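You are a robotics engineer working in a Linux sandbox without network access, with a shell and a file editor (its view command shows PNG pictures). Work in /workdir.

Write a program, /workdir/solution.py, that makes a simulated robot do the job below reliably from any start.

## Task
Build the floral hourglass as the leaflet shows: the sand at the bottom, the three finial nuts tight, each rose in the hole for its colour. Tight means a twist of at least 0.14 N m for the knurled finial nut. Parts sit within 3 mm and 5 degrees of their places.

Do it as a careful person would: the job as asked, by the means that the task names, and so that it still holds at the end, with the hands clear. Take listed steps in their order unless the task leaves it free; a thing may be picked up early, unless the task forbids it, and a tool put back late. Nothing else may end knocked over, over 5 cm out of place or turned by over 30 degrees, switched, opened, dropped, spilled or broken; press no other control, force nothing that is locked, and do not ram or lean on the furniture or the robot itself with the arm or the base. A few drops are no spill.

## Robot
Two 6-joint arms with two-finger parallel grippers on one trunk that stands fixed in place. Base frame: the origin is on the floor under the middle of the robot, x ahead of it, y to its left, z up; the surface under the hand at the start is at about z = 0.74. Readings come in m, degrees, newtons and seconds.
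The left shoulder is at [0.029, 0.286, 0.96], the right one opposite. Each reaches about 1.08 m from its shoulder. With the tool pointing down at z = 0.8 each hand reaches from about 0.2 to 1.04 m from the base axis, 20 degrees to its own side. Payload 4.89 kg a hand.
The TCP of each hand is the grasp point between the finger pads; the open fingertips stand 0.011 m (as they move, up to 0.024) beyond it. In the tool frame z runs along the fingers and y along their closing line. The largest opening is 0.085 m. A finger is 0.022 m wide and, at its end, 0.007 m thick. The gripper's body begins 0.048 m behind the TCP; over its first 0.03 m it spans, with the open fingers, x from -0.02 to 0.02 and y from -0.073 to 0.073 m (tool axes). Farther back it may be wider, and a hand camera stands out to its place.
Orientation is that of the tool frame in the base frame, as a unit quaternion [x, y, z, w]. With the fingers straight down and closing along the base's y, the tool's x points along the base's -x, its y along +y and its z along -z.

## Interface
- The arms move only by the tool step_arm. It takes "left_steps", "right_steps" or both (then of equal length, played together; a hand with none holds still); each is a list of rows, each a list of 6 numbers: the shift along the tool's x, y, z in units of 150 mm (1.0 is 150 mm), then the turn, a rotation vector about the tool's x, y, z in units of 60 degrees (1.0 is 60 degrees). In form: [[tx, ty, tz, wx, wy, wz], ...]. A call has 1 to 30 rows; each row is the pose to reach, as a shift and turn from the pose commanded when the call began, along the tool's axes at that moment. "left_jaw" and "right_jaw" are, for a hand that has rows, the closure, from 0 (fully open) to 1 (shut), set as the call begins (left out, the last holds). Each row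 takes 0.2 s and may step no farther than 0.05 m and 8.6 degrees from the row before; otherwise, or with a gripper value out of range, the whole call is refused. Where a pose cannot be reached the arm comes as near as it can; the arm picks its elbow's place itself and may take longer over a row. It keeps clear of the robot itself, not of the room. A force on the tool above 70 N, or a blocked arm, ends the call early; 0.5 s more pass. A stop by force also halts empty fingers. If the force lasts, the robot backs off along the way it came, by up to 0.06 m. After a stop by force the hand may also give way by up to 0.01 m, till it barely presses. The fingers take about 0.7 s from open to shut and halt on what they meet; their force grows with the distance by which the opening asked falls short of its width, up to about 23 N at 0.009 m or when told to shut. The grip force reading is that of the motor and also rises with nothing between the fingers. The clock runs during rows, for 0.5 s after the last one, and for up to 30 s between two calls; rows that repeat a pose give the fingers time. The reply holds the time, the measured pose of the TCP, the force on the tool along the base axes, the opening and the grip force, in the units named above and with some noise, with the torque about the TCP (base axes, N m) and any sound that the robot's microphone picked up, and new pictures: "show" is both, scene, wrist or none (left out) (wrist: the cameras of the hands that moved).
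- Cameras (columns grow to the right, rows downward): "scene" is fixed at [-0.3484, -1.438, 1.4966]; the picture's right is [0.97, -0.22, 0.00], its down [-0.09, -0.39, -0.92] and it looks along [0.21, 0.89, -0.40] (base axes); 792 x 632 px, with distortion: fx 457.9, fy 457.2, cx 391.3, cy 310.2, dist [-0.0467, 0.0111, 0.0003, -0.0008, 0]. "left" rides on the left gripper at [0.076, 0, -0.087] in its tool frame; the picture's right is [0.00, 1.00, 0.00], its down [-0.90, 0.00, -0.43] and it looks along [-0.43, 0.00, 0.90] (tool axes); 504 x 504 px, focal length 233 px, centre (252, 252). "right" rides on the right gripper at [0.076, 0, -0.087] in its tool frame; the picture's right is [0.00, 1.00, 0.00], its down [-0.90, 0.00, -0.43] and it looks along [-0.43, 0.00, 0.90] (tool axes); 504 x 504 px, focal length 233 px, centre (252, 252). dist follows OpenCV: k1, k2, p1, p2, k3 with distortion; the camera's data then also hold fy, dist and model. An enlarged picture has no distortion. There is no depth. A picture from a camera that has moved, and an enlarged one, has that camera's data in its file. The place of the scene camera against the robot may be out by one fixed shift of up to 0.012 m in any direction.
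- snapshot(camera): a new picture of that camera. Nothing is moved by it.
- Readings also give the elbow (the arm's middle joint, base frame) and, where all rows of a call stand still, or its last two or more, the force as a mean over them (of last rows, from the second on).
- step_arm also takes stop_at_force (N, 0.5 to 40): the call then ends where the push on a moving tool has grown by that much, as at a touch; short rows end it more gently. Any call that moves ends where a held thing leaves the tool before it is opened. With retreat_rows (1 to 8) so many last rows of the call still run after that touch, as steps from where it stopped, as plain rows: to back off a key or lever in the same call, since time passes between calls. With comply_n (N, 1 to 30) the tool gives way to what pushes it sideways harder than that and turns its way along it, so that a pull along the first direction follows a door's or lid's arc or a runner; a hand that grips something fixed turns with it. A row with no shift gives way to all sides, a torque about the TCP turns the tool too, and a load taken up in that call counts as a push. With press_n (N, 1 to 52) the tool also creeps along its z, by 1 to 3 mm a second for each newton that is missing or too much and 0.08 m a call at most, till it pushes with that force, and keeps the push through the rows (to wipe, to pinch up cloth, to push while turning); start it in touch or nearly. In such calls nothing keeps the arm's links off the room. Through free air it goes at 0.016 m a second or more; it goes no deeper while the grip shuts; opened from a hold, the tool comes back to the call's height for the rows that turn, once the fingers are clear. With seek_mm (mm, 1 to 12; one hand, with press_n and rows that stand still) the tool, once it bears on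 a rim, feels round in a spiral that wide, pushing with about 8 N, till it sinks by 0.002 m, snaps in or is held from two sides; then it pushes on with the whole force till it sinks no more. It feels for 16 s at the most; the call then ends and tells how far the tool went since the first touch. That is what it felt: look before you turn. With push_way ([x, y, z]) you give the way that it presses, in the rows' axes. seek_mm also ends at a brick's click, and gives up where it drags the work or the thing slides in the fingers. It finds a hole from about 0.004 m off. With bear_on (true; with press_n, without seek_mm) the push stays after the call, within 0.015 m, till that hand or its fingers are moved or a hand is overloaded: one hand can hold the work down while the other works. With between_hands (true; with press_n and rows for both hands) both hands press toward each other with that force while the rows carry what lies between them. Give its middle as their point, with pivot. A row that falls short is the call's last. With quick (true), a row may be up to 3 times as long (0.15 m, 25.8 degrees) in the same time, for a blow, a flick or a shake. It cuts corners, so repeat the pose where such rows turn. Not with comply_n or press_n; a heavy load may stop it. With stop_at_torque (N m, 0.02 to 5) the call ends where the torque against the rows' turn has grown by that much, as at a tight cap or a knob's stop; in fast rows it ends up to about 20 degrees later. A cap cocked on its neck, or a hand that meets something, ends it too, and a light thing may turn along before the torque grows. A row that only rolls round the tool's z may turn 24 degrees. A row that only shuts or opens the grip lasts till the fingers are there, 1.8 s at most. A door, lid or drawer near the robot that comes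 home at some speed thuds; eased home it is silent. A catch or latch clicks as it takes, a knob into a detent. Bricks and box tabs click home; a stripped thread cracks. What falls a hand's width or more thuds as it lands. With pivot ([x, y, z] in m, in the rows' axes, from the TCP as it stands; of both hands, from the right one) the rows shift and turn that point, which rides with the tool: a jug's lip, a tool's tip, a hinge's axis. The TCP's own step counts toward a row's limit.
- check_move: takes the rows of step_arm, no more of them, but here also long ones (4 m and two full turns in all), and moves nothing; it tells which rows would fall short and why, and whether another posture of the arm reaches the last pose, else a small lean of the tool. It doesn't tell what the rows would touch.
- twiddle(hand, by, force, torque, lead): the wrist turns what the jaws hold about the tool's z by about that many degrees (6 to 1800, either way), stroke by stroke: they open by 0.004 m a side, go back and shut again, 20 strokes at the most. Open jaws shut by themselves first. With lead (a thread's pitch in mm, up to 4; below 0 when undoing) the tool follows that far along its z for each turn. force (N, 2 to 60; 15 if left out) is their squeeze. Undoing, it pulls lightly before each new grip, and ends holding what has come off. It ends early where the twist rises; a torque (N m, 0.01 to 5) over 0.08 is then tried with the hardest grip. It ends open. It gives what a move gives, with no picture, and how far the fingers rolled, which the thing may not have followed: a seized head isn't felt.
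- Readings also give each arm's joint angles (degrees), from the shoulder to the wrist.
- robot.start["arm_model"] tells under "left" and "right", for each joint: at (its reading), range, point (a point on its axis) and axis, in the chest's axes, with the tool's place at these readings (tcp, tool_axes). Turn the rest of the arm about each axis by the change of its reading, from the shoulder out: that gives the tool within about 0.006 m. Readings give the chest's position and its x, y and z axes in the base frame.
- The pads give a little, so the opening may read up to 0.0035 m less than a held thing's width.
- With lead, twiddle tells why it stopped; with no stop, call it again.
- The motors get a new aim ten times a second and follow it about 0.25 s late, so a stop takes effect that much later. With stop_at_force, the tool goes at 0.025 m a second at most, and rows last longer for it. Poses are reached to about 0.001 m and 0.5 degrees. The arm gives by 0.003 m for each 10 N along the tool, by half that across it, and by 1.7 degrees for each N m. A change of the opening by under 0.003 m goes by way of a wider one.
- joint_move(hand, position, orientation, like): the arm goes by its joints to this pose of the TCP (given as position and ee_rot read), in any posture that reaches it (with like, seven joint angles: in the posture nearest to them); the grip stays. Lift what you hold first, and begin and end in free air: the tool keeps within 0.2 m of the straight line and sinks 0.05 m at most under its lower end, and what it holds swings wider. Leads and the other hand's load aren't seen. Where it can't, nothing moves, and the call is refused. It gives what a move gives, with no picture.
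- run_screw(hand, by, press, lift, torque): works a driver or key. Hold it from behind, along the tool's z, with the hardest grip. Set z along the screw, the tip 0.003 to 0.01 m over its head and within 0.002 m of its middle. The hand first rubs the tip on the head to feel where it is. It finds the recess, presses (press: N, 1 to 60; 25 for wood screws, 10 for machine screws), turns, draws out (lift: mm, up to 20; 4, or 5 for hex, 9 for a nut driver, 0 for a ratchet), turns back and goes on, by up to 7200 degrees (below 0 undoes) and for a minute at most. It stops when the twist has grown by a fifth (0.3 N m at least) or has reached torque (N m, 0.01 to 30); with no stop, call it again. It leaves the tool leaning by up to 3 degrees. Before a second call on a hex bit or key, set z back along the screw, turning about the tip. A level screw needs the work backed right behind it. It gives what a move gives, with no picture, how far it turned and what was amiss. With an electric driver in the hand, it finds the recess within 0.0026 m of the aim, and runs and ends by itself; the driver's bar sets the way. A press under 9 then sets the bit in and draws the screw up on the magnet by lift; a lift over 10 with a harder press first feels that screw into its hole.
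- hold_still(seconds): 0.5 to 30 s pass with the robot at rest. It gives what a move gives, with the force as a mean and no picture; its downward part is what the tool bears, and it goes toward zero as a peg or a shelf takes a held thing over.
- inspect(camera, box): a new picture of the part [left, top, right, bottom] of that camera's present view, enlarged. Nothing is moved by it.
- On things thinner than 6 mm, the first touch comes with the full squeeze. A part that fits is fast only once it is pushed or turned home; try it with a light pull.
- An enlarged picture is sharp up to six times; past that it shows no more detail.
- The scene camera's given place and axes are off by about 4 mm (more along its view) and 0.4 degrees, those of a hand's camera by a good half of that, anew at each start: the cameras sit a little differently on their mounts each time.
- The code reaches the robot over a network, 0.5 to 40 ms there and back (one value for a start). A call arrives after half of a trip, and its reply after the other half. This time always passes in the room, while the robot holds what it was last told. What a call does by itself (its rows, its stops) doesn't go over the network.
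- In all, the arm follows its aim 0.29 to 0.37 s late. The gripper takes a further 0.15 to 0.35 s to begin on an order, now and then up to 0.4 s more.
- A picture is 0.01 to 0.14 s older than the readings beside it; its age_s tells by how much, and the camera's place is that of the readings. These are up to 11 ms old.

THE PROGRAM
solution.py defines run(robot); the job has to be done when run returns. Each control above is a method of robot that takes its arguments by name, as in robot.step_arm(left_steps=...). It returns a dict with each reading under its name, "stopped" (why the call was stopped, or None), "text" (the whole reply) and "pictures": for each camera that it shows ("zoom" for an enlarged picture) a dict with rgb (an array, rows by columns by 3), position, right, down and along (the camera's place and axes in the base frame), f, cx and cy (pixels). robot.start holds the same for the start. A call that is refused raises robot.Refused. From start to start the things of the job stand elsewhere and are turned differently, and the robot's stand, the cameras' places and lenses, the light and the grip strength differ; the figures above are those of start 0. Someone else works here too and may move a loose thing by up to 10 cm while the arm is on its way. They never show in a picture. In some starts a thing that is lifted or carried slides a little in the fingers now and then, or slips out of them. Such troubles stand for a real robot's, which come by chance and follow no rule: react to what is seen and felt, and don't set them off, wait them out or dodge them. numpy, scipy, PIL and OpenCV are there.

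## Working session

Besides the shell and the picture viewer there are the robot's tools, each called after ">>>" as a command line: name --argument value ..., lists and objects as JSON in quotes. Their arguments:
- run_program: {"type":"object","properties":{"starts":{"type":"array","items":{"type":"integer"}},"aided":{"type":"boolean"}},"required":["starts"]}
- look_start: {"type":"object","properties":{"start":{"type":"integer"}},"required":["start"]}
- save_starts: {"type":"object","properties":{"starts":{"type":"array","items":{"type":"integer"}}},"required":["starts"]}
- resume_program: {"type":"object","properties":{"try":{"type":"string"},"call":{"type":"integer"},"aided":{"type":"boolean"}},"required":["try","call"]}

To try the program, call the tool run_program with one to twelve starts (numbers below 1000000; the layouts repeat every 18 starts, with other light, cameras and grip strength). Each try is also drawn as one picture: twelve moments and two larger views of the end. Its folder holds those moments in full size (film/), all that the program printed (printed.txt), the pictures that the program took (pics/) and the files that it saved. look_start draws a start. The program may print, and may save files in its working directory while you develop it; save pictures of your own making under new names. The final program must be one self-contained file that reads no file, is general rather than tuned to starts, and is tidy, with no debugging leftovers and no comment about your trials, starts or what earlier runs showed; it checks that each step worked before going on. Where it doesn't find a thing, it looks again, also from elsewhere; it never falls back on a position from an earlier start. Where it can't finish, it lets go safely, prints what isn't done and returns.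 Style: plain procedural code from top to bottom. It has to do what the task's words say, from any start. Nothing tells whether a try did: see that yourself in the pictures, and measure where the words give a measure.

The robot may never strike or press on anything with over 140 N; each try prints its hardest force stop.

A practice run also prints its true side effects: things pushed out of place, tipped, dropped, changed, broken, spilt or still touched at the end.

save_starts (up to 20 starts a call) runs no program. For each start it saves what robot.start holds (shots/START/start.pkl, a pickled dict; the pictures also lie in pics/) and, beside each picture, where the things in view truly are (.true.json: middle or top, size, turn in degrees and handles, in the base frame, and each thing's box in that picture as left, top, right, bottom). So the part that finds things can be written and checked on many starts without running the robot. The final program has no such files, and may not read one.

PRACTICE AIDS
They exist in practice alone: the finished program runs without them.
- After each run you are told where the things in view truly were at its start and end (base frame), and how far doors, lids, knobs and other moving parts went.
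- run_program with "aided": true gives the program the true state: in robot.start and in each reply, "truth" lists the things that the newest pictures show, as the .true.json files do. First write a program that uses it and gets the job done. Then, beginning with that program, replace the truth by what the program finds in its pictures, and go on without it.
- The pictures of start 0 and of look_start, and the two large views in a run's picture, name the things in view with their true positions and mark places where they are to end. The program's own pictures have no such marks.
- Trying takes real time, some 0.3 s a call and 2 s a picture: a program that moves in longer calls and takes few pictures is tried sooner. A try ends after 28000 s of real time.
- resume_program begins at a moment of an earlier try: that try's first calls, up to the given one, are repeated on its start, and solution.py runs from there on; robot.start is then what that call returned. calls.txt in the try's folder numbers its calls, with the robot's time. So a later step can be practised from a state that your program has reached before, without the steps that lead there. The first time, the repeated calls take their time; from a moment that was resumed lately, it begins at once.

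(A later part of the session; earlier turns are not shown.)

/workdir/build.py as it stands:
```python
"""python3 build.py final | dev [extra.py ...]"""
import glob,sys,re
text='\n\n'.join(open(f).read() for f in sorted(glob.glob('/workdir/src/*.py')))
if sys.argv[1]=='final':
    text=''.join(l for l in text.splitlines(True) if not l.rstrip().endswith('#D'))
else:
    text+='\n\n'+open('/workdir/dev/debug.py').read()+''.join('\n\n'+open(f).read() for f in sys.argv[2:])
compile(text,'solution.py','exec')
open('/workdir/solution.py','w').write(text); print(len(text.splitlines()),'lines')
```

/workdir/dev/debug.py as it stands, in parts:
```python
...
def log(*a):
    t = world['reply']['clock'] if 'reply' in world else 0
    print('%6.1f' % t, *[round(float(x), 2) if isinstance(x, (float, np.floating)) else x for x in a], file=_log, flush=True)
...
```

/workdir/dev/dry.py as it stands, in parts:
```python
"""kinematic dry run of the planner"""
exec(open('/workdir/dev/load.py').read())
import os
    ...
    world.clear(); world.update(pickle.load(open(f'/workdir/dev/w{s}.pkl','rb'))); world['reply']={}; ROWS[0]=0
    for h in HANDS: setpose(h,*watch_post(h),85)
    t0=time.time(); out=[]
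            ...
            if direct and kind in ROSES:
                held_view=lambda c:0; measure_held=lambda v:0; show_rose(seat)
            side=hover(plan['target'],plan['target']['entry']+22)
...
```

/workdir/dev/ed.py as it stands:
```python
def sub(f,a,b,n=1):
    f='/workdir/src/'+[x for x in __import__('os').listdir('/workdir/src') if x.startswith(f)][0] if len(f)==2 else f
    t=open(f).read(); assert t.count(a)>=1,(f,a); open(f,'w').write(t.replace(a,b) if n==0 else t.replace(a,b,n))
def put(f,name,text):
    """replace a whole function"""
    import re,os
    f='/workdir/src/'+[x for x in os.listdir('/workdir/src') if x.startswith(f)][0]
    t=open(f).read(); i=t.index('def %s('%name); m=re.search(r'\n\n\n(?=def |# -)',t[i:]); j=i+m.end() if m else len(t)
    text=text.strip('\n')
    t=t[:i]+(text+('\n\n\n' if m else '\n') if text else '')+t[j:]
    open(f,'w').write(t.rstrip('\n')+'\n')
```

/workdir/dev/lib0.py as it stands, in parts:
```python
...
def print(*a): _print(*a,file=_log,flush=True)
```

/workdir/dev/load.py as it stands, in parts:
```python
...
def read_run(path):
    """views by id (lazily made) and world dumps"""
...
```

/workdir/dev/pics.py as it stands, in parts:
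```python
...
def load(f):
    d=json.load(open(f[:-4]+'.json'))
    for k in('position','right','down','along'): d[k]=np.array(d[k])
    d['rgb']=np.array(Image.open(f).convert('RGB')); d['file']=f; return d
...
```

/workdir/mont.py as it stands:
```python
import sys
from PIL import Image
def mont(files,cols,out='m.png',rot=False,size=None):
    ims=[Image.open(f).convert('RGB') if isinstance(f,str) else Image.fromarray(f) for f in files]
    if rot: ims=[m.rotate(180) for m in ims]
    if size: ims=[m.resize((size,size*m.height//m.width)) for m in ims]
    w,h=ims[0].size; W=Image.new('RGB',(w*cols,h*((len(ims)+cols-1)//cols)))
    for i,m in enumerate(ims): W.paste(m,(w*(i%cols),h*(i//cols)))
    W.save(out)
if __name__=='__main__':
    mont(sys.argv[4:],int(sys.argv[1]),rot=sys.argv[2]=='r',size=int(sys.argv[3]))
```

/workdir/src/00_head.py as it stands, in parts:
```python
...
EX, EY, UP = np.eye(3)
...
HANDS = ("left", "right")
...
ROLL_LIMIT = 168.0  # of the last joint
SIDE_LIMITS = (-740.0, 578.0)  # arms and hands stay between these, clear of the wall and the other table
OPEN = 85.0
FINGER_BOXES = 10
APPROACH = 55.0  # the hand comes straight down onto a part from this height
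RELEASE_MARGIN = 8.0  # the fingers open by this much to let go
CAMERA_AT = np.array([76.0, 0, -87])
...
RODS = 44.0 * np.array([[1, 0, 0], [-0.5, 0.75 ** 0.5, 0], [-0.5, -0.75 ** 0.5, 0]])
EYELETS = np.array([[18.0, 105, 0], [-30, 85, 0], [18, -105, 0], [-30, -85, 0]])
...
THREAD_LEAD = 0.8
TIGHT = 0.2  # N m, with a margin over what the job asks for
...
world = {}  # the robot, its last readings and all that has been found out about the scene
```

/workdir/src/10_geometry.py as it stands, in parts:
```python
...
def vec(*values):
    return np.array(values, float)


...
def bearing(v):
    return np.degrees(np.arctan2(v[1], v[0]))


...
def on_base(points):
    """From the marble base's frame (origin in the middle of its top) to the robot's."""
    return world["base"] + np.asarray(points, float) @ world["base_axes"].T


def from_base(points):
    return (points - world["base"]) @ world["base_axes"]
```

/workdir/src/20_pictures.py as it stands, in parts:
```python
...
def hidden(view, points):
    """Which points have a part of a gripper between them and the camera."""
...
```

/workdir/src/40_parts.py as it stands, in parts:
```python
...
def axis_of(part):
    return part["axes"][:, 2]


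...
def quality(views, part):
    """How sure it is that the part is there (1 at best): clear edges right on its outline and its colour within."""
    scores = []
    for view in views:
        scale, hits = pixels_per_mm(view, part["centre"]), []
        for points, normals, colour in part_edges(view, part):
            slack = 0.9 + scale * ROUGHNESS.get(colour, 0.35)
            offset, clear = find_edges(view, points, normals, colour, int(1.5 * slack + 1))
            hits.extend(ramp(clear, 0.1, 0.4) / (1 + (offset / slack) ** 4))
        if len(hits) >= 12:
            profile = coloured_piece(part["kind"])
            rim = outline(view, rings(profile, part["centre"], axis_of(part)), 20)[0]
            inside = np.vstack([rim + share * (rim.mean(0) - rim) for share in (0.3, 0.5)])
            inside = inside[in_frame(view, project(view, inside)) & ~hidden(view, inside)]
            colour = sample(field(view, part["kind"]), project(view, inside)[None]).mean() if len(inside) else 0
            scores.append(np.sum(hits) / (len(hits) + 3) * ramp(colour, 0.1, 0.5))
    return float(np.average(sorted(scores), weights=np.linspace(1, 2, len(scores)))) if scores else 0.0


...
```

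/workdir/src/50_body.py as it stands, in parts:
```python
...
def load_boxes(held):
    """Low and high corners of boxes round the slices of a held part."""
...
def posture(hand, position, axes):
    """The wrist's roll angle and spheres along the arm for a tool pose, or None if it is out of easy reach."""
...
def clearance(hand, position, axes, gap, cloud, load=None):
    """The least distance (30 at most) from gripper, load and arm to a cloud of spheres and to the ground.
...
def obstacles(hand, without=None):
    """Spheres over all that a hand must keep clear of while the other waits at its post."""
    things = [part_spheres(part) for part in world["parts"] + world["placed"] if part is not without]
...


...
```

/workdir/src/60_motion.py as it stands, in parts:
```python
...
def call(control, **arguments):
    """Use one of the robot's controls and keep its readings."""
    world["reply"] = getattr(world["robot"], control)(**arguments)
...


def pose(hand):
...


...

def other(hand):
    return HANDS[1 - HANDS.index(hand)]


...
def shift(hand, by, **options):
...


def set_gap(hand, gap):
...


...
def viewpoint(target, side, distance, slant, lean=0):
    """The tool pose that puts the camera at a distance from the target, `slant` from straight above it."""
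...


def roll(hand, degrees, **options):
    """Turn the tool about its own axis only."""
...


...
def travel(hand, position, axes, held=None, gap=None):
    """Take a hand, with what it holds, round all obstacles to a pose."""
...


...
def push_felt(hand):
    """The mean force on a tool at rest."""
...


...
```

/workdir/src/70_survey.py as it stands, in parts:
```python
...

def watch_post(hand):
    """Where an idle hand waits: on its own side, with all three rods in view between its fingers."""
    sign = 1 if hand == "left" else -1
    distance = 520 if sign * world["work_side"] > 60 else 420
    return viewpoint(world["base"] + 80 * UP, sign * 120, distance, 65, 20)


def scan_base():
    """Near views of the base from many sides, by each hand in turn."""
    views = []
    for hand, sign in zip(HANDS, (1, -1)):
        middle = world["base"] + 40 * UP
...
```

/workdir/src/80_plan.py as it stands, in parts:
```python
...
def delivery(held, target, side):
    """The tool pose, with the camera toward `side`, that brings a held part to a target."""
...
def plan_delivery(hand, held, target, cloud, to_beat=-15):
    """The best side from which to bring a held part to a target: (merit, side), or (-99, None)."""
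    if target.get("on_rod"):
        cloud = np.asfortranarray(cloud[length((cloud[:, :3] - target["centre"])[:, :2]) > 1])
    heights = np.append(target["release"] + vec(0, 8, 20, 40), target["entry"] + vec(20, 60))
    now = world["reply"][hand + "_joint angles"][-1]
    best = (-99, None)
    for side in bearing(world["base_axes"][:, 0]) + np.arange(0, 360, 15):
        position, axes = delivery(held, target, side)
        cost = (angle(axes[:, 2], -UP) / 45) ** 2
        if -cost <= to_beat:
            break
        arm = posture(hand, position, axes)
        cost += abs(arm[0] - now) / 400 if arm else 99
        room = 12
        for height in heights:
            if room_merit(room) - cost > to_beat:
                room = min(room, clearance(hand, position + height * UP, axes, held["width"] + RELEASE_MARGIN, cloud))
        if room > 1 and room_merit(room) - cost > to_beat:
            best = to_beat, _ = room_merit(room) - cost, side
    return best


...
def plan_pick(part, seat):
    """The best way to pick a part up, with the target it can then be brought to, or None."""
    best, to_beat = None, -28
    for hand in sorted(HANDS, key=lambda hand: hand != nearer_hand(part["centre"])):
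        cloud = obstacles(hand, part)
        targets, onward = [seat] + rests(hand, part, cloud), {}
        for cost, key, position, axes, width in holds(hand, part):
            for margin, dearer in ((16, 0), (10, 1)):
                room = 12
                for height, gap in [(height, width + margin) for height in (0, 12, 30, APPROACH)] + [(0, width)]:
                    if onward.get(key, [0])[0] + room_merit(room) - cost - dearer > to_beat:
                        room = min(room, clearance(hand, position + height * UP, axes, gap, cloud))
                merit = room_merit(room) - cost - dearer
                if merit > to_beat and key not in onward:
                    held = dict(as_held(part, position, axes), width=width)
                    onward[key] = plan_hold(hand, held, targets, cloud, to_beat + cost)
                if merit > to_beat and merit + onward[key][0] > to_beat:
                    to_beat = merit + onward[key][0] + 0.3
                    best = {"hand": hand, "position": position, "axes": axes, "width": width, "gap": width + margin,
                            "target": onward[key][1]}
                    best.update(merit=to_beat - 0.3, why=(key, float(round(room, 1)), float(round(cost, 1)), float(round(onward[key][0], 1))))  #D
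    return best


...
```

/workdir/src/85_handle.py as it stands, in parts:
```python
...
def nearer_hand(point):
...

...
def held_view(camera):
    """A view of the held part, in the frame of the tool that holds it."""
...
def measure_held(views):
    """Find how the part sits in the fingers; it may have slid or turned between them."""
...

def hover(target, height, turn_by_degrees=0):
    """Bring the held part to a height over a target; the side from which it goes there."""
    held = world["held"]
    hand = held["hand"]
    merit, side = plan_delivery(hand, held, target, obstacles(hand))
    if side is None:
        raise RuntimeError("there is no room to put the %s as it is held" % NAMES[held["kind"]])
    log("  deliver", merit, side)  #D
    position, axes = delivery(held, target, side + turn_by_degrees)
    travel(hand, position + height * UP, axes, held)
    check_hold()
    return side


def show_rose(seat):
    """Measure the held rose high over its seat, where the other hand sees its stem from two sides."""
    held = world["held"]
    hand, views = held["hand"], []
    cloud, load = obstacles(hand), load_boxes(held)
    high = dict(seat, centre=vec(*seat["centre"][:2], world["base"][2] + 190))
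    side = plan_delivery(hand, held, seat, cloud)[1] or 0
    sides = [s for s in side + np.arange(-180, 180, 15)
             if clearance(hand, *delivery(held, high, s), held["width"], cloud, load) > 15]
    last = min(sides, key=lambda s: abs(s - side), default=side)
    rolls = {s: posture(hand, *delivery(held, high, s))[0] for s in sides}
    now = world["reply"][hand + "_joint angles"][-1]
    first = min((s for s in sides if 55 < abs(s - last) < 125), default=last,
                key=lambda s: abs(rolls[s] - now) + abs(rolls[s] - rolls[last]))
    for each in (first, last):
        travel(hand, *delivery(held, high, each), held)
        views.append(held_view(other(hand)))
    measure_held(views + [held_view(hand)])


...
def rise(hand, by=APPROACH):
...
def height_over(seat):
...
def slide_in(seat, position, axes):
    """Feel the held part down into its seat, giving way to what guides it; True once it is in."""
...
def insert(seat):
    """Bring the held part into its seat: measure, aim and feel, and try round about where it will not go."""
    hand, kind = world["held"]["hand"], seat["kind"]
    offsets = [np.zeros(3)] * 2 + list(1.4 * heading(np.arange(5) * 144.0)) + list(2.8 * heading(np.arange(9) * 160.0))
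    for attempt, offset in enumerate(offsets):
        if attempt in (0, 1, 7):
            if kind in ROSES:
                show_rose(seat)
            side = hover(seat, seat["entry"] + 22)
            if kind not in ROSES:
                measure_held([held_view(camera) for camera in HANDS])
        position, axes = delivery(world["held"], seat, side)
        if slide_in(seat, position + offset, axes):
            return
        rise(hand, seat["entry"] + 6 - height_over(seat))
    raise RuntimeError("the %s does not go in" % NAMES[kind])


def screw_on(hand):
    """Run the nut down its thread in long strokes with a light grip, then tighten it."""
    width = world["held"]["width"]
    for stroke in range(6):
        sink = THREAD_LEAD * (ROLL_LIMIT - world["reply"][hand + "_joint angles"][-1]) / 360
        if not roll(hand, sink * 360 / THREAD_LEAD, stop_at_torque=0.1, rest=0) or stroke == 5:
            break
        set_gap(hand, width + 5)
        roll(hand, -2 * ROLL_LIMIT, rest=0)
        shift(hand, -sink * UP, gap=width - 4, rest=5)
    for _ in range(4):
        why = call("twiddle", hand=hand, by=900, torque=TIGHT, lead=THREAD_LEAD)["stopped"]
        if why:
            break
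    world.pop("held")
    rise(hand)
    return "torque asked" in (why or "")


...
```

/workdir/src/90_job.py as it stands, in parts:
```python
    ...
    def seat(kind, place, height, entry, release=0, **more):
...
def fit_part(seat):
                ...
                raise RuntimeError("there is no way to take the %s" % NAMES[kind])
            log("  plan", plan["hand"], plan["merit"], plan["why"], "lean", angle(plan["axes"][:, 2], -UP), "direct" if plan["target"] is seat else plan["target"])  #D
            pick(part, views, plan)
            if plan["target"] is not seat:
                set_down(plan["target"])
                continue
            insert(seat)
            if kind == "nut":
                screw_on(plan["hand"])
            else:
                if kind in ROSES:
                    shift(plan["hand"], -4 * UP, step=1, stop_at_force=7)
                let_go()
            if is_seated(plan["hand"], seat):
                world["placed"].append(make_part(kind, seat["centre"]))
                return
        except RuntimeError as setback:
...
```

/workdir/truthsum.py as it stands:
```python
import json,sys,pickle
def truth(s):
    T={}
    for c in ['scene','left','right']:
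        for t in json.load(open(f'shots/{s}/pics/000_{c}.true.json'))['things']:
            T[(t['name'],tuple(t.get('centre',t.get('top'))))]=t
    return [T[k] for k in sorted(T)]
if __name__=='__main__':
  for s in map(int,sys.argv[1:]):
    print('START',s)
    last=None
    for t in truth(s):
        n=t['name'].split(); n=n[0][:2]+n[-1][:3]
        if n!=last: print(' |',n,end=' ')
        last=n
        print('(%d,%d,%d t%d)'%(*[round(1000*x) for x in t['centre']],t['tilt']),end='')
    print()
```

```bash
cd /workdir; cat > dev/show.sh <<'E'
#!/bin/bash
# compact log
grep -v "^ *[0-9.]* *\(\.\|v\|route\|deliver\) " runs/$1/log.txt | sed -e 's/array//g; s/np.float64//g; s/np.float32//g; s/  */ /g; s/\[ /[/g; s/ ,/,/g; s/ \]/]/g; s/(\[/[/g; s/\])/]/g; s/, /,/g' | cut -c1-${2:-170}
E
chmod +x dev/show.sh; dev/show.sh 012_start0
```

```text
 1.9 base 0.96 [677. -51. 772.5]
 25.0 base 0.97 [677. -51. 772.5]
 52.5 calibrated 0.95 [678. -50.1 772.7] -0.05 [[2.,0.5,-0.8,0.1,-0.1,-0.1,0.1,-0.4,0.,0.4],[-1.,-0.5,-3.8,-0.2,-0.1,-0.2,0.1,0.4,-0.,-0.4]]
 52.5 board [-180. -409.5 120. 409.5]
 52.5 found pink(587.4,-462.3,756.3 t78/-91 s0.94)
 52.5 found sleeve(506.2,402.3,761.6 t0/-97 s0.93)
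 52.5 found pink(658.1,-393.3,760.7 t63/-28 s0.93)
 52.5 found sleeve(833.1,118.1,761.4 t0/-180 s0.92)
 52.5 found orange(521.9,-380.4,770.7 t180/-157 s0.92)
 52.5 found sleeve(669.3,140.8,770.7 t0/-127 s0.89)
 52.5 found glass(852.8,34.8,786.4 t59/2 s0.89)
 52.5 found cream(767.3,-143.0,760.4 t64/-136 s0.88)
 52.5 found holder(708.1,-405.4,759.7 t0/179 s0.88)
 52.5 found sleeve(526.3,168.8,770.4 t0/166 s0.87)
 52.5 found sleeve(505.0,269.8,769.9 t0/-9 s0.87)
 52.5 found sleeve(478.2,161.9,761.3 t0/-70 s0.86)
 52.5 found holder(558.2,-315.4,759.1 t0/170 s0.83)
 52.5 found nut(583.3,-180.4,759.8 t0/65 s0.81)
 52.5 found nut(544.4,-99.4,760.4 t0/-136 s0.79)
 52.5 found plate(718.0,265.0,774.7 t0/-146 s0.79)
 52.5 found cream(801.1,-418.9,757.1 t75/18 s0.77)
 52.5 found cup(733.4,-250.4,763.2 t0/-73 s0.76)
 52.5 found nut(594.4,-228.4,760.0 t0/-45 s0.76)
 52.5 found bead(615.9,392.0,747.1 t0/-122 s0.74)
 52.5 found holder(558.2,-400.5,759.6 t0/116 s0.69)
 52.5 found holder(633.3,-355.3,759.2 t0/-146 s0.65)
 52.5 found holder(723.2,-325.5,759.2 t0/145 s0.64)
 52.5 found bead(477.2,44.9,746.9 t0/3 s0.61)
 52.5 found bead(477.0,110.0,747.3 t0/-7 s0.55)
 52.5 found stub(548.2,-120.5,750.6 t0/-48 s0.93)
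 52.5 found pin(613.3,309.8,754.0 t0/-144 s0.92)
 52.5 found pin(613.2,259.7,754.2 t0/170 s0.92)
 52.5 found pin(548.2,309.9,754.1 t0/-53 s0.92)
 52.5 found pin(548.2,259.8,754.1 t0/-17 s0.92)
 52.5 found pin(548.3,209.9,754.1 t0/-96 s0.91)
 52.5 found pin(613.3,209.7,754.4 t0/-142 s0.91)
 52.5 found stub(548.3,19.5,751.1 t0/126 s0.90)
 52.5 found stub(548.2,69.7,751.8 t0/19 s0.89)
 52.5 found pin(547.9,-220.4,752.5 t0/-173 s0.74)
 52.5 found pin(548.0,-170.2,753.8 t0/138 s0.72)
 52.5 found pin(548.3,119.8,750.2 t0/-90 s0.71)
 52.5 STEP glass [678. -50.1 825.]
 78.2 look glass(852.8,34.8,786.4 t59/2 s0.89) -> glass(852.8,35.0,786.3 t59/2 s0.84) -0.83 [37,38]
 78.2 plan left -8.47 ((64,0,0),9.0,0.1,-8.0) lean 4.51 {'centre': [603.2,155.5,800.7],'tilt': 0,'entry': 0,'release': 0,'cost': 6}
 80.7 last look glass(852.8,35.3,786.4 t59/2 s0.85) 0.86 39
 88.6 gripped 48.9 50 [0.7 -1. 0.2]
 106.0 look glass(602.1,155.6,802.4 t0/23 s0.85) -> glass(602.5,155.4,800.8 t0/23 s0.88) 0.0 [40,41]
 106.0 plan left -0.68 ((0,0,0),12.0,0.0,-0.7) lean 0.29 direct
 108.3 last look glass(602.5,155.4,800.8 t0/12 s0.85) 0.83 42
 115.2 gripped 48.8 50 [0.1 -0.2 -0.2]
 121.2 held [([0.2,-0.1,0.2],(0.2),[0.89,0.84],([0.2,-0.1,0.2],(0.3),[0.89,0.84]] [43,44]
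 130.9 slide False -0.45 entry 9 [0.3 0.1 0.]
 133.7 seated [([0.4,0.3,0.1],0.89),([-0.1,-0.3,-0.3],0.68)] [45,46]
 133.7 STEP cup [678. -50.1 875.]
 140.8 look cup(733.4,-250.4,763.2 t0/-73 s0.76) -> cup(733.0,-250.2,763.0 t0/123 s0.91) 0 [47,48]
 140.8 plan right -0.99 ((0,0,0),6.8,0.0,-0.5) lean 0.14 direct
 142.7 last look cup(732.8,-250.2,763.1 t1/159 s0.91) 0.93 49
 151.9 gripped 57.9 58 [-0.1 0.5 0.2]
 157.5 held [([0.2,0.9,-0.6],(0.4),[0.48,0.85],([0.2,0.9,-0.6],(0.4),[0.48,0.85]] [50,51]
 167.0 slide False -0.57 entry 7 [-0.4 0. 0.]
 170.1 seated [([-0.5,-0.4,-1.],0.85),([-0.1,-0.3,-0.5],0.87)] [52,53]
 170.1 STEP sleeve [722. -50.1 795.2]
 176.7 look sleeve(506.2,402.3,761.6 t0/-97 s0.93) -> sleeve(505.8,402.1,761.2 t0/168 s0.87) -1.52 [54,55]
 176.7 plan left -0.74 ((0,0,0),12.0,0.0,-0.7) lean 0.1 direct
 181.9 last look sleeve(506.0,402.3,761.6 t0/-126 s0.89) 0.92 56
 188.2 gripped 13.6 13.6 [0.7 0.3 -0.2]
 194.2 held [([-2.2,-0.6,2.3],(0.7),[0.67,0.0],([1.,-0.4,-0.7],(2.9),[0.65,0.0]] [57,58]
 203.0 slide False 118.12 entry 120.0 [0.4 0.3 -0.]
 208.3 slide False 81.03 entry 120.0 [2.4 0.8 -0.]
 213.3 slide True 44.52 entry 120.0 [-0. 0.2 -0.]
 216.2 seated [([0.2,0.3,0.1],0.0),([-0.2,-0.1,-0.2],0.89)] [59,60]
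 216.2 STEP bead [722. -50.1 826.1]
 222.4 look bead(615.9,392.0,747.1 t0/-122 s0.74) -> bead(615.6,392.1,748.5 t0/-135 s0.89) -0.14 [61,62]
 222.4 plan left -1.2 ((0,0,0),6.3,0.0,-0.6) lean 0.04 direct
 227.3 last look bead(615.6,392.0,748.4 t0/-148 s0.92) 0.94 63
 233.8 gripped 20.0 20.6 [0.1 0. 0.5]
 239.8 held [([1.8,-0.1,-2.8],(2.2),[0.54,0.0],([-4.7,-0.,-1.8],(35.0),[0.52,0.0]] [64,65]
 249.3 slide False 54.37 entry 75.0 [-3.6 0.9 -0.]
 253.8 slide True 27.97 entry 75.0 [-0.2 0. -0.]
 257.0 seated [([-0.2,-0.3,-0.1],0.0),([-0.7,-0.7,0.],0.84)] [66,67]
 257.0 STEP pink [696.1 54.9 777.]
 264.2 look pink(658.1,-393.3,760.7 t63/-28 s0.93) -> pink(657.6,-392.8,760.0 t65/-27 s0.91) 0.08 [68,69]
 264.2 plan right -2.78 ((48,0,0),7.1,0.3,-2.0) lean 16.77 direct
 268.5 last look pink(657.5,-392.8,760.0 t65/-27 s0.92) 0.92 70
 275.4 gripped 39.2 39 [-0.7 -0.9 -0.1]
 285.4 held [([0.3,-2.3,-1.7],(3.2),[0.0,0.86,0.77],([0.4,-2.3,-1.7],(3.2),[0.0,0.85,0.78]] [71,72,73]
 297.8 slide False -0.1 entry 20 [-1.9 -1.6 0.]
 302.1 seated [([0.1,0.5,1.2],0.49),([0.5,-0.2,1.],0.49)] [74,75]
 302.1 STEP cream [695.9 -155.1 777.]
 307.3 look cream(767.3,-143.0,760.4 t64/-136 s0.88) -> cream(767.4,-142.3,760.6 t64/-136 s0.85) 0 [76,77]
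 307.3 plan right -11.88 ((64,3,-7),4.0,4.5,-6.4) lean 0.3 {'centre': [647.8,-279.6,760.],'tilt': 66,'entry': 0,'release': 3,'cost': 6}
 317.6 last look cream(767.7,-142.1,760.4 t64/-136 s0.89) 0.91 78
 323.9 gripped 3.9 3.6 [0. -1.1 0.2]
 342.0 look cream(647.2,-280.3,759.4 t66/-150 s0.89) -> cream(644.7,-278.5,760.5 t63/-158 s0.83) 0.08 [79,80]
 342.0 plan right -3.02 ((56,0,0),9.3,0.4,-2.3) lean 7.25 direct
 347.9 last look cream(645.9,-278.0,760.0 t63/-157 s0.83) 0.84 81
 354.4 gripped 38.8 39 [-0.4 0.1 0.4]
 365.6 held [([1.1,-0.5,-0.9],(4.4),[0.0,0.0,0.62],([2.4,-0.3,10.7],(26.5),[0.0,0.0,0.54]] [82,83,84]
 376.5 slide False 0.11 entry 20 [-0.2 -0.4 0.]
 381.4 seated [([-0.1,-0.2,0.4],0.46),([-0.1,-0.5,0.9],0.36)] [85,86]
```

```bash
cd /workdir; cat > dev/pv.py <<'E'
"""pv.py cols size run:id,id ..."""
exec(open('/workdir/dev/load.py').read())
ims=[]
for a in sys.argv[3:]:
    r,ids=a.split(':'); V,W=read_run(r)
    for i in map(int,ids.split(',')):
        im=cv2.imdecode(V[i][0]['rgb'],1)[::-1,::-1].copy(); im=cv2.resize(im,(504,504)); cv2.putText(im,r[-7:]+':%d%s'%(i,V[i][1][0]),(5,25),0,0.9,(0,0,255),2); ims.append(im)
mont(ims,int(sys.argv[1]),size=int(sys.argv[2]))
E
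python3 dev/pv.py 5 300 012_start0:57,58,64,65,59,71,72,82,83,84
```

```text
(no output)
```

View /workdir/m.png

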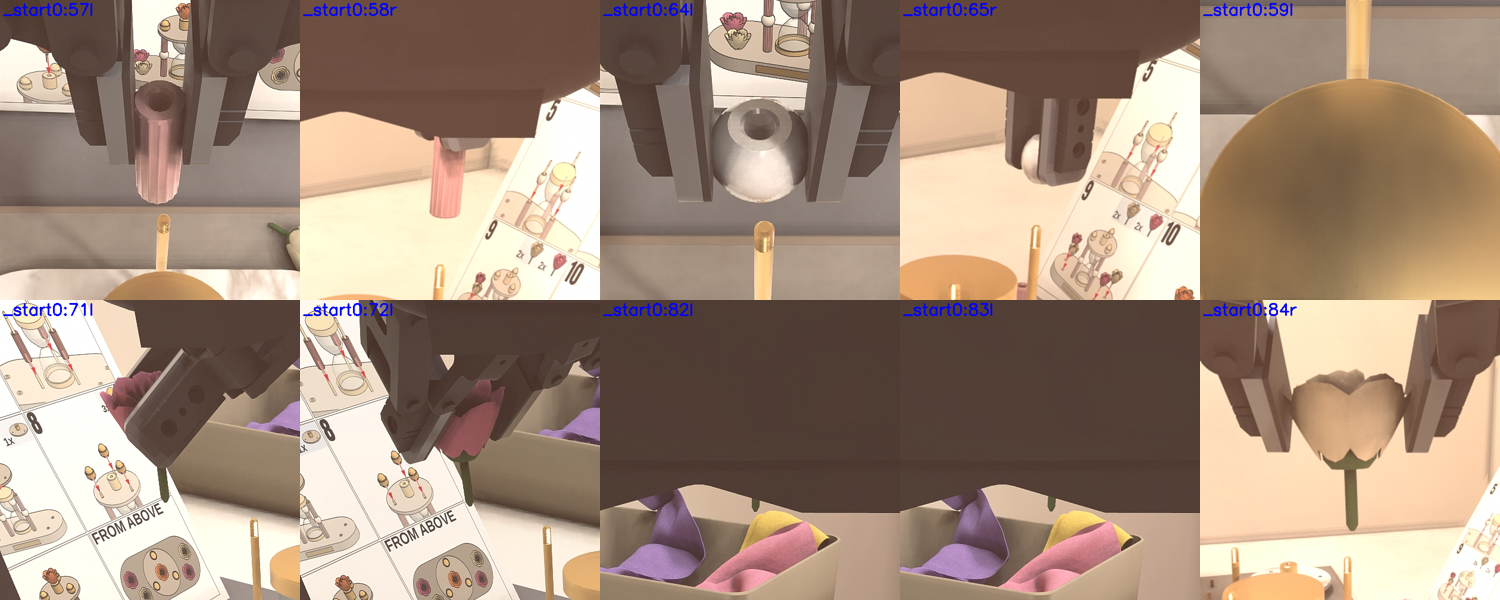

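```bash
cd /workdir; export OMP_NUM_THREADS=1 OPENBLAS_NUM_THREADS=1; dev/show.sh 012_start4 | grep -v found | tail -n +5 | grep "STEP\|held\|slide\|seated\|SET\|plan" ; cat > /tmp/a.py <<'E'
import sys; sys.argv=sys.argv[:1]
exec(open('/workdir/dev/dry.py').read())
for s in (10,8,0,9):
    world.clear(); world.update(pickle.load(open(f'/workdir/dev/w{s}.pkl','rb')))
    for h,sg in zip(HANDS,(1,-1)):
      out=[]
      for d in (420,520):
        for lean in (20,32,40,48):
            p,R=viewpoint(world['base']+80*UP,sg*120,d,65,lean); a=posture(h,p,R)
            v={'eye':p+R@CAMERA_AT,'hand':h,'grippers':[(p,R,85) if k==h else (vec(0,0,4000),np.eye(3),85) for k in HANDS]}
            pts=on_base(np.vstack([EYELETS+vec(0,0,195),RODS+vec(0,0,190),[[0,0,215]]]))
            out.append((d,lean,None if a is None else (round(a[0]),round(np.abs(a[1][:,1]).max())),int(hidden(v,pts).sum())))
      print(s,h,out)
E
python3 /tmp/a.py
```

```text
 54.0 STEP glass [678.2 -49.6 825.4]
 77.8 plan left -0.67 ((0,0,0),12.0,0.0,-0.7) lean 0.06 direct
 93.7 held [([-0.3,-0.1,-0.2],(0.1),[0.89,0.84],([-0.3,-0.1,-0.2],(0.1),[0.89,0.84]] [40,41]
 101.3 slide False -0.33 entry 9 [-0. -0.4 0.]
 104.2 seated [([-0.,0.4,0.2],0.85),([-0.5,-0.1,-0.3],0.72)] [42,43]
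 104.2 STEP cup [678.2 -49.6 875.4]
 111.5 plan right -0.99 ((0,0,0),6.8,0.0,-0.5) lean 0.11 direct
 127.6 held [([-0.3,1.7,0.3],(0.3),[0.51,0.84],([-0.3,1.7,0.3],(0.3),[0.51,0.84]] [47,48]
 137.1 slide False -0.59 entry 7 [-0.3 -0. 0.]
 139.9 seated [([-0.9,1.2,-0.7],0.85),([-0.7,0.1,-1.1],0.84)] [49,50]
 139.9 STEP sleeve [722.2 -49.6 795.6]
 147.3 plan left -0.66 ((0,0,0),12.0,0.0,-0.6) lean 0.29 direct
 164.0 held [([1.1,-1.7,-0.7],(0.7),[0.72,0.0],([-3.4,-1.1,-10.8],(26.1),[0.3,0.0]] [54,55]
 174.2 slide False 88.72 entry 120.0 [3. -1.5 -0.]
 179.7 slide True 44.92 entry 120.0 [-0.3 -0.4 0.]
 182.6 seated [([0.4,0.1,0.7],0.68),([0.2,0.2,0.3],0.84)] [56,57]
 182.6 STEP bead [722.2 -49.6 826.5]
 190.1 plan left -1.26 ((0,0,0),5.3,0.0,-0.6) lean 0.05 direct
 207.6 held [([0.8,0.2,-1.2],(4.6),[0.6,0.0],([7.7,0.8,-0.9],(45.0),[0.42,0.0]] [61,62]
 217.2 slide False 60.83 entry 75.0 [-1.9 -2.6 -0.]
 220.8 slide False 59.13 entry 75.0 [-0.6 2.6 0.]
 225.7 slide True 28.72 entry 75.0 [-0.2 -3.4 0.]
 229.0 seated [([0.2,0.5,0.2],0.0),([-0.4,-0.2,1.],0.82)] [63,64]
 229.0 STEP pink [696.2 55.4 777.4]
 236.3 plan right -3.62 ((40,1,0),5.9,1.6,-1.4) lean 23.79 direct
 263.6 held [([-0.1,0.4,1.8],(0.6),[0.83,0.0,0.85],([-0.1,0.4,1.8],(0.7),[0.83,0.0,0.86]] [68,69,70]
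 274.6 slide False 17.65 entry 20 [0.4 2.5 -0.]
 280.1 slide False 0.16 entry 20 [0.4 0.5 0.]
 284.8 seated [([0.4,-0.2,1.2],0.5),([0.5,-0.3,1.],0.47)] [71,72]
 284.8 STEP cream [696.1 -154.6 777.4]
 291.1 plan right -4.97 ((56,1,0),5.7,2.2,-2.1) lean 23.11 direct
 313.7 held [([0.,1.1,-1.5],(1.9),[0.0,0.0,0.77],([-2.4,0.4,9.5],(8.7),[0.0,0.0,0.69]] [76,77,78]
 325.8 slide False 1.43 entry 20 [-1.2 -2.4 -0.]
 331.3 seated [([-0.2,0.1,0.8],0.34),([0.7,0.,0.7],0.39)] [79,80]
10 left [(420, 20, (53, 440), 8), (420, 32, (58, 424), 0), (420, 40, (62, 434), 0), (420, 48, (68, 439), 0), (520, 20, (77, 438), 8), (520, 32, None, 0), (520, 40, None, 0), (520, 48, None, 0)]
10 right [(420, 20, (-79, 455), 8), (420, 32, (-91, 459), 0), (420, 40, (-102, 457), 0), (420, 48, (-115, 456), 0), (520, 20, (-112, 451), 8), (520, 32, None, 0), (520, 40, None, 0), (520, 48, None, 0)]
8 left [(420, 20, (55, 426), 8), (420, 32, (57, 426), 0), (420, 40, (59, 439), 0), (420, 48, (61, 451), 0), (520, 20, (70, 454), 8), (520, 32, (77, 467), 0), (520, 40, (83, 473), 0), (520, 48, (91, 477), 0)]
8 right [(420, 20, (-73, 470), 8), (420, 32, (-78, 486), 0), (420, 40, (-83, 495), 0), (420, 48, (-90, 502), 0), (520, 20, (-92, 504), 8), (520, 32, (-101, 513), 0), (520, 40, (-110, 519), 0), (520, 48, (-119, 527), 0)]
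0 left [(420, 20, (55, 420), 8), (420, 32, (57, 426), 0), (420, 40, (58, 442), 0), (420, 48, (58, 456), 0), (520, 20, (67, 460), 8), (520, 32, (71, 480), 0), (520, 40, (74, 492), 0), (520, 48, (77, 502), 0)]
0 right [(420, 20, (-69, 477), 8), (420, 32, (-73, 498), 0), (420, 40, (-75, 511), 0), (420, 48, (-78, 522), 0), (520, 20, (-83, 526), 8), (520, 32, (-89, 542), 0), (520, 40, (-94, 552), 0), (520, 48, (-100, 562), 0)]
9 left [(420, 20, (56, 416), 8), (420, 32, (57, 427), 0), (420, 40, (57, 443), 0), (420, 48, (56, 459), 0), (520, 20, (65, 463), 8), (520, 32, (68, 486), 0), (520, 40, (69, 501), 0), (520, 48, (70, 514), 0)]
9 right [(420, 20, (-67, 482), 8), (420, 32, (-69, 505), 0), (420, 40, (-70, 520), 0), (420, 48, (-72, 534), 0), (520, 20, (-78, 538), 8), (520, 32, (-81, 558), 0), (520, 40, (-84, 571), 0), (520, 48, (-88, 583), 0)]
```

```bash
cd /workdir; python3 - <<'E'
exec(open('/workdir/dev/ed.py').read())
put('70','watch_post','''
def watch_post(hand):
    """Where an idle hand waits: on its own side with all three rods in view, farther off for work on that side."""
    sign = 1 if hand == "left" else -1
    farther = [(120, 520), (105, 500), (110, 470)] if sign * world["work_side"] > 60 else []
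    for side, distance in farther + [(120, 420)]:
        post = viewpoint(world["base"] + 80 * UP, sign * side, distance, 65, 36)
        if posture(hand, *post):
            break
    return post
''')
sub('40','.mean() if len(inside) else 0','.mean() if len(inside) > 3 else 0.4')
put('85','show_rose','''
def show_rose(seat):
    """Measure the held rose high over its seat, where its stem is seen from two sides."""
    held = world["held"]
    hand = held["hand"]
    cloud, load = obstacles(hand), load_boxes(held)
    high = dict(seat, centre=vec(*seat["centre"][:2], world["base"][2] + 190))
    final = plan_delivery(hand, held, seat, cloud)[1] or 0
    sides = [side for side in final + np.arange(-180, 180, 15)
             if clearance(hand, *delivery(held, high, side), held["width"], cloud, load) > 10]
    last = min(sides, key=lambda side: abs(side - final), default=final)
    first = min(sides, key=lambda side: abs(abs(side - last) - 65), default=last)
    square_on = abs(np.sin(np.radians(last - bearing(pose(other(hand))[0] - seat["centre"]))))
    views = []
    for side in [last] if square_on > 0.65 and axis_of(held)[0] < -0.25 else [first, last]:
        travel(hand, *delivery(held, high, side), held)
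        views.append(held_view(other(hand)))
    measure_held(views + [held_view(hand)])
''')
sub('85','def hover(target, height, turn_by_degrees=0)','def hover(target, height)'); sub('85','side + turn_by_degrees','side')
sub('80','''    now = world["reply"][hand + "_joint angles"][-1]
    best = (-99, None)
    for side''','''    wanted, slack = (-ROLL_LIMIT, 60) if target.get("kind") == "nut" else (wrist_roll(hand), 400)
    best = (-99, None)
    for side''')
sub('80','abs(arm[0] - now) / 400 if arm','abs(arm[0] - wanted) / slack if arm')
sub('80','''    now = world["reply"][hand + "_joint angles"][-1]
    found''','    found'); sub('80','abs(arm[0] - now) / 400','abs(arm[0] - wrist_roll(hand)) / 400')
sub('60','def other(hand)','''def wrist_roll(hand):
    return world["reply"][hand + "_joint angles"][-1]


def other(hand)''')
sub('85','''        if slide_in(seat, position + offset, axes):''','''        if slide_in(seat, position + offset, axes) and (kind != "nut" or start_thread(hand)):''')
put('85','screw_on','''
def start_thread(hand):
    """Give the nut its first turn under a light push; True if it then holds against a light pull."""
    shift(hand, -THREAD_LEAD * UP, rest=0)
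    roll(hand, ROLL_LIMIT - wrist_roll(hand), stop_at_torque=0.1, rest=0)
    height = pose(hand)[0][2]
    shift(hand, 1.6 * UP, step=0.9)
    pull = -push_felt(hand)[2]
    log("  thread", pull, pose(hand)[0][2] - height)  #D
    shift(hand, -GIVE * pull * UP, rest=0)
    return pull > 1.5


def screw_on(seat):
    """Run the nut down its thread in long strokes with a light grip, then tighten it; True if it got tight."""
    hand, width = world["held"]["hand"], world["held"]["width"]
    stroke = 2 * ROLL_LIMIT * THREAD_LEAD / 360
    while height_over(seat) > 0.3:
        set_gap(hand, width + 5)
        roll(hand, -ROLL_LIMIT - wrist_roll(hand), rest=0)
        shift(hand, -stroke * UP, gap=width - 4, rest=5)
        if not roll(hand, 2 * ROLL_LIMIT, stop_at_torque=0.1, rest=0):
            break
        log("  stroke", height_over(seat), world["reply"][hand + "_wrist_force"])  #D
    for _ in range(5):
        why = call("twiddle", hand=hand, by=360, torque=TIGHT, lead=THREAD_LEAD)["stopped"]
        log("  twiddle", height_over(seat), world["reply"]["fingers rolled"], why)  #D
        if why:
            break
    del world["held"]
    rise(hand)
    return "torque asked" in (why or "")
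''')
sub('90','screw_on(plan["hand"])','screw_on(seat)')
sub('00','OPEN = 85.0\n','OPEN = 85.0\nGIVE = 0.3  # of the arm along the tool, in mm per N\n')
E
export OMP_NUM_THREADS=1 OPENBLAS_NUM_THREADS=1; (python3 dev/dry.py 0 1 2 4 5 7 >/tmp/o1 2>&1 & python3 dev/dry.py 8 9 10 11 13 16 > /tmp/o2 2>&1; wait); cat /tmp/o1 /tmp/o2 | grep "==\|ERR\|NO\|sleeve\|Error" | tr -s ' '; python3 build.py dev
```

```text
== 0 cpu 26 travel 280
== 1 cpu 20 travel 251
NO ROUTE [ 544.04 181.41 1004.4 ] [ 443.13 -340.96 823.03] [np.float64(30.0), np.float64(7.611656188964844)] False [ 0.29 -0.51 -0.81] [ 0.58 -0.04 -0.81]
== 2 cpu 25 travel 262
 ERR pink no clear way for the left arm
== 4 cpu 26 travel 260
 sleeve t91 r m-10.7 ((128,2,7),4.3,7.7,-2.3) lean37 D side75 8s
== 5 cpu 22 travel 254
== 7 cpu 23 travel 256
 sleeve t89 l m-14.0 ((-56,2,7),3.5,4.2,-7.9) lean33 S0 side285 2s
== 8 cpu 37 travel 272
 sleeve t89 l m-13.1 ((-64,1,7),4.0,3.0,-8.0) lean25 S0 side195 3s
== 9 cpu 25 travel 290
== 10 cpu 33 travel 275
 sleeve t92 l m-14.1 ((-136,2,-7),3.3,4.8,-7.0) lean44 D side195 4s
NO ROUTE [650.89 40.74 855.61] [ 678.46 -424. 839.54] [np.float64(9.354532432556152), np.float64(30.0)] False [-0.26 -0.46 -0.85] [ 0. 0. -1.]
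NO ROUTE [650.89 40.74 855.61] [ 834.86 -362.89 861.65] [np.float64(9.354532432556152), np.float64(28.596233367919922)] False [-0.26 -0.46 -0.85] [ 0. 0. -1.]
NO ROUTE [650.89 40.74 855.61] [ 797.6 -120.3 858.43] [np.float64(9.354532432556152), np.float64(30.0)] False [-0.26 -0.46 -0.85] [ 0. 0. -1.]
== 11 cpu 17 travel 217
 ERR cream no clear way for the right arm
 ERR pink no clear way for the right arm
 ERR orange no clear way for the right arm
== 13 cpu 13 travel 248
== 16 cpu 20 travel 256
 sleeve t91 l m-14.0 ((128,2,7),3.6,4.4,-7.9) lean37 S0 side180 3s
1738 lines
```

```bash
cd /workdir; python3 - <<'E'
exec(open('/workdir/dev/ed.py').read())
sub('80','''    heights = np.append(target["release"] + vec(0, 8, 20, 40), target["entry"] + vec(20, 60))
''','''    highest = max(target["entry"] + 60, 165 - from_base(target["centre"])[2] if "kind" in target else 0)
    heights = np.append(target["release"] + vec(0, 8, 20, 40), np.linspace(target["entry"] + 40, highest, 3))
''')
sub('80','''    for hand in sorted(HANDS, key=lambda hand: hand != nearer_hand(part["centre"])):
''','''    nearer = nearer_hand(part["centre"])
    for hand in (nearer, other(nearer)) if abs(from_base(part["centre"])[1]) < 150 else (nearer,):
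''')
E
export OMP_NUM_THREADS=1 OPENBLAS_NUM_THREADS=1; (python3 dev/dry.py 2 9 >/tmp/o1 2>&1 & python3 dev/dry.py 11 10 > /tmp/o2 2>&1; wait); cat /tmp/o1 /tmp/o2 | grep "==\|ERR\|NO\|pink\|Error" | tr -s ' '; python3 build.py dev
```

```text
== 2 cpu 30 travel 276
 pink t68 r m-8.0 ((-64,0,0),7.1,1.5,-6.0) lean4 S66 side180 1s
 pink t66 r m-4.2 ((-40,0,0),5.8,2.0,-1.5) lean26 D side285 0s
 pink t64 r m-12.3 ((64,3,-7),3.7,4.3,-6.4) lean0 S66 side240 5s
== 9 cpu 26 travel 290
 pink t61 r m-10.1 ((80,1,7),4.0,3.0,-6.1) lean19 S66 side105 3s
== 11 cpu 25 travel 281
 pink t180 r m-12.5 ((128,1,-3.5),4.9,4.0,-7.8) lean52 S80 side285 5s
== 10 cpu 24 travel 276
 pink t64 r m-9.2 ((64,0,-3.5),4.3,2.4,-6.0) lean13 S66 side15 2s
 pink t180 r m-13.5 ((120,2,-3.5),12.0,5.3,-8.2) lean60 S80 side150 6s
1740 lines
```

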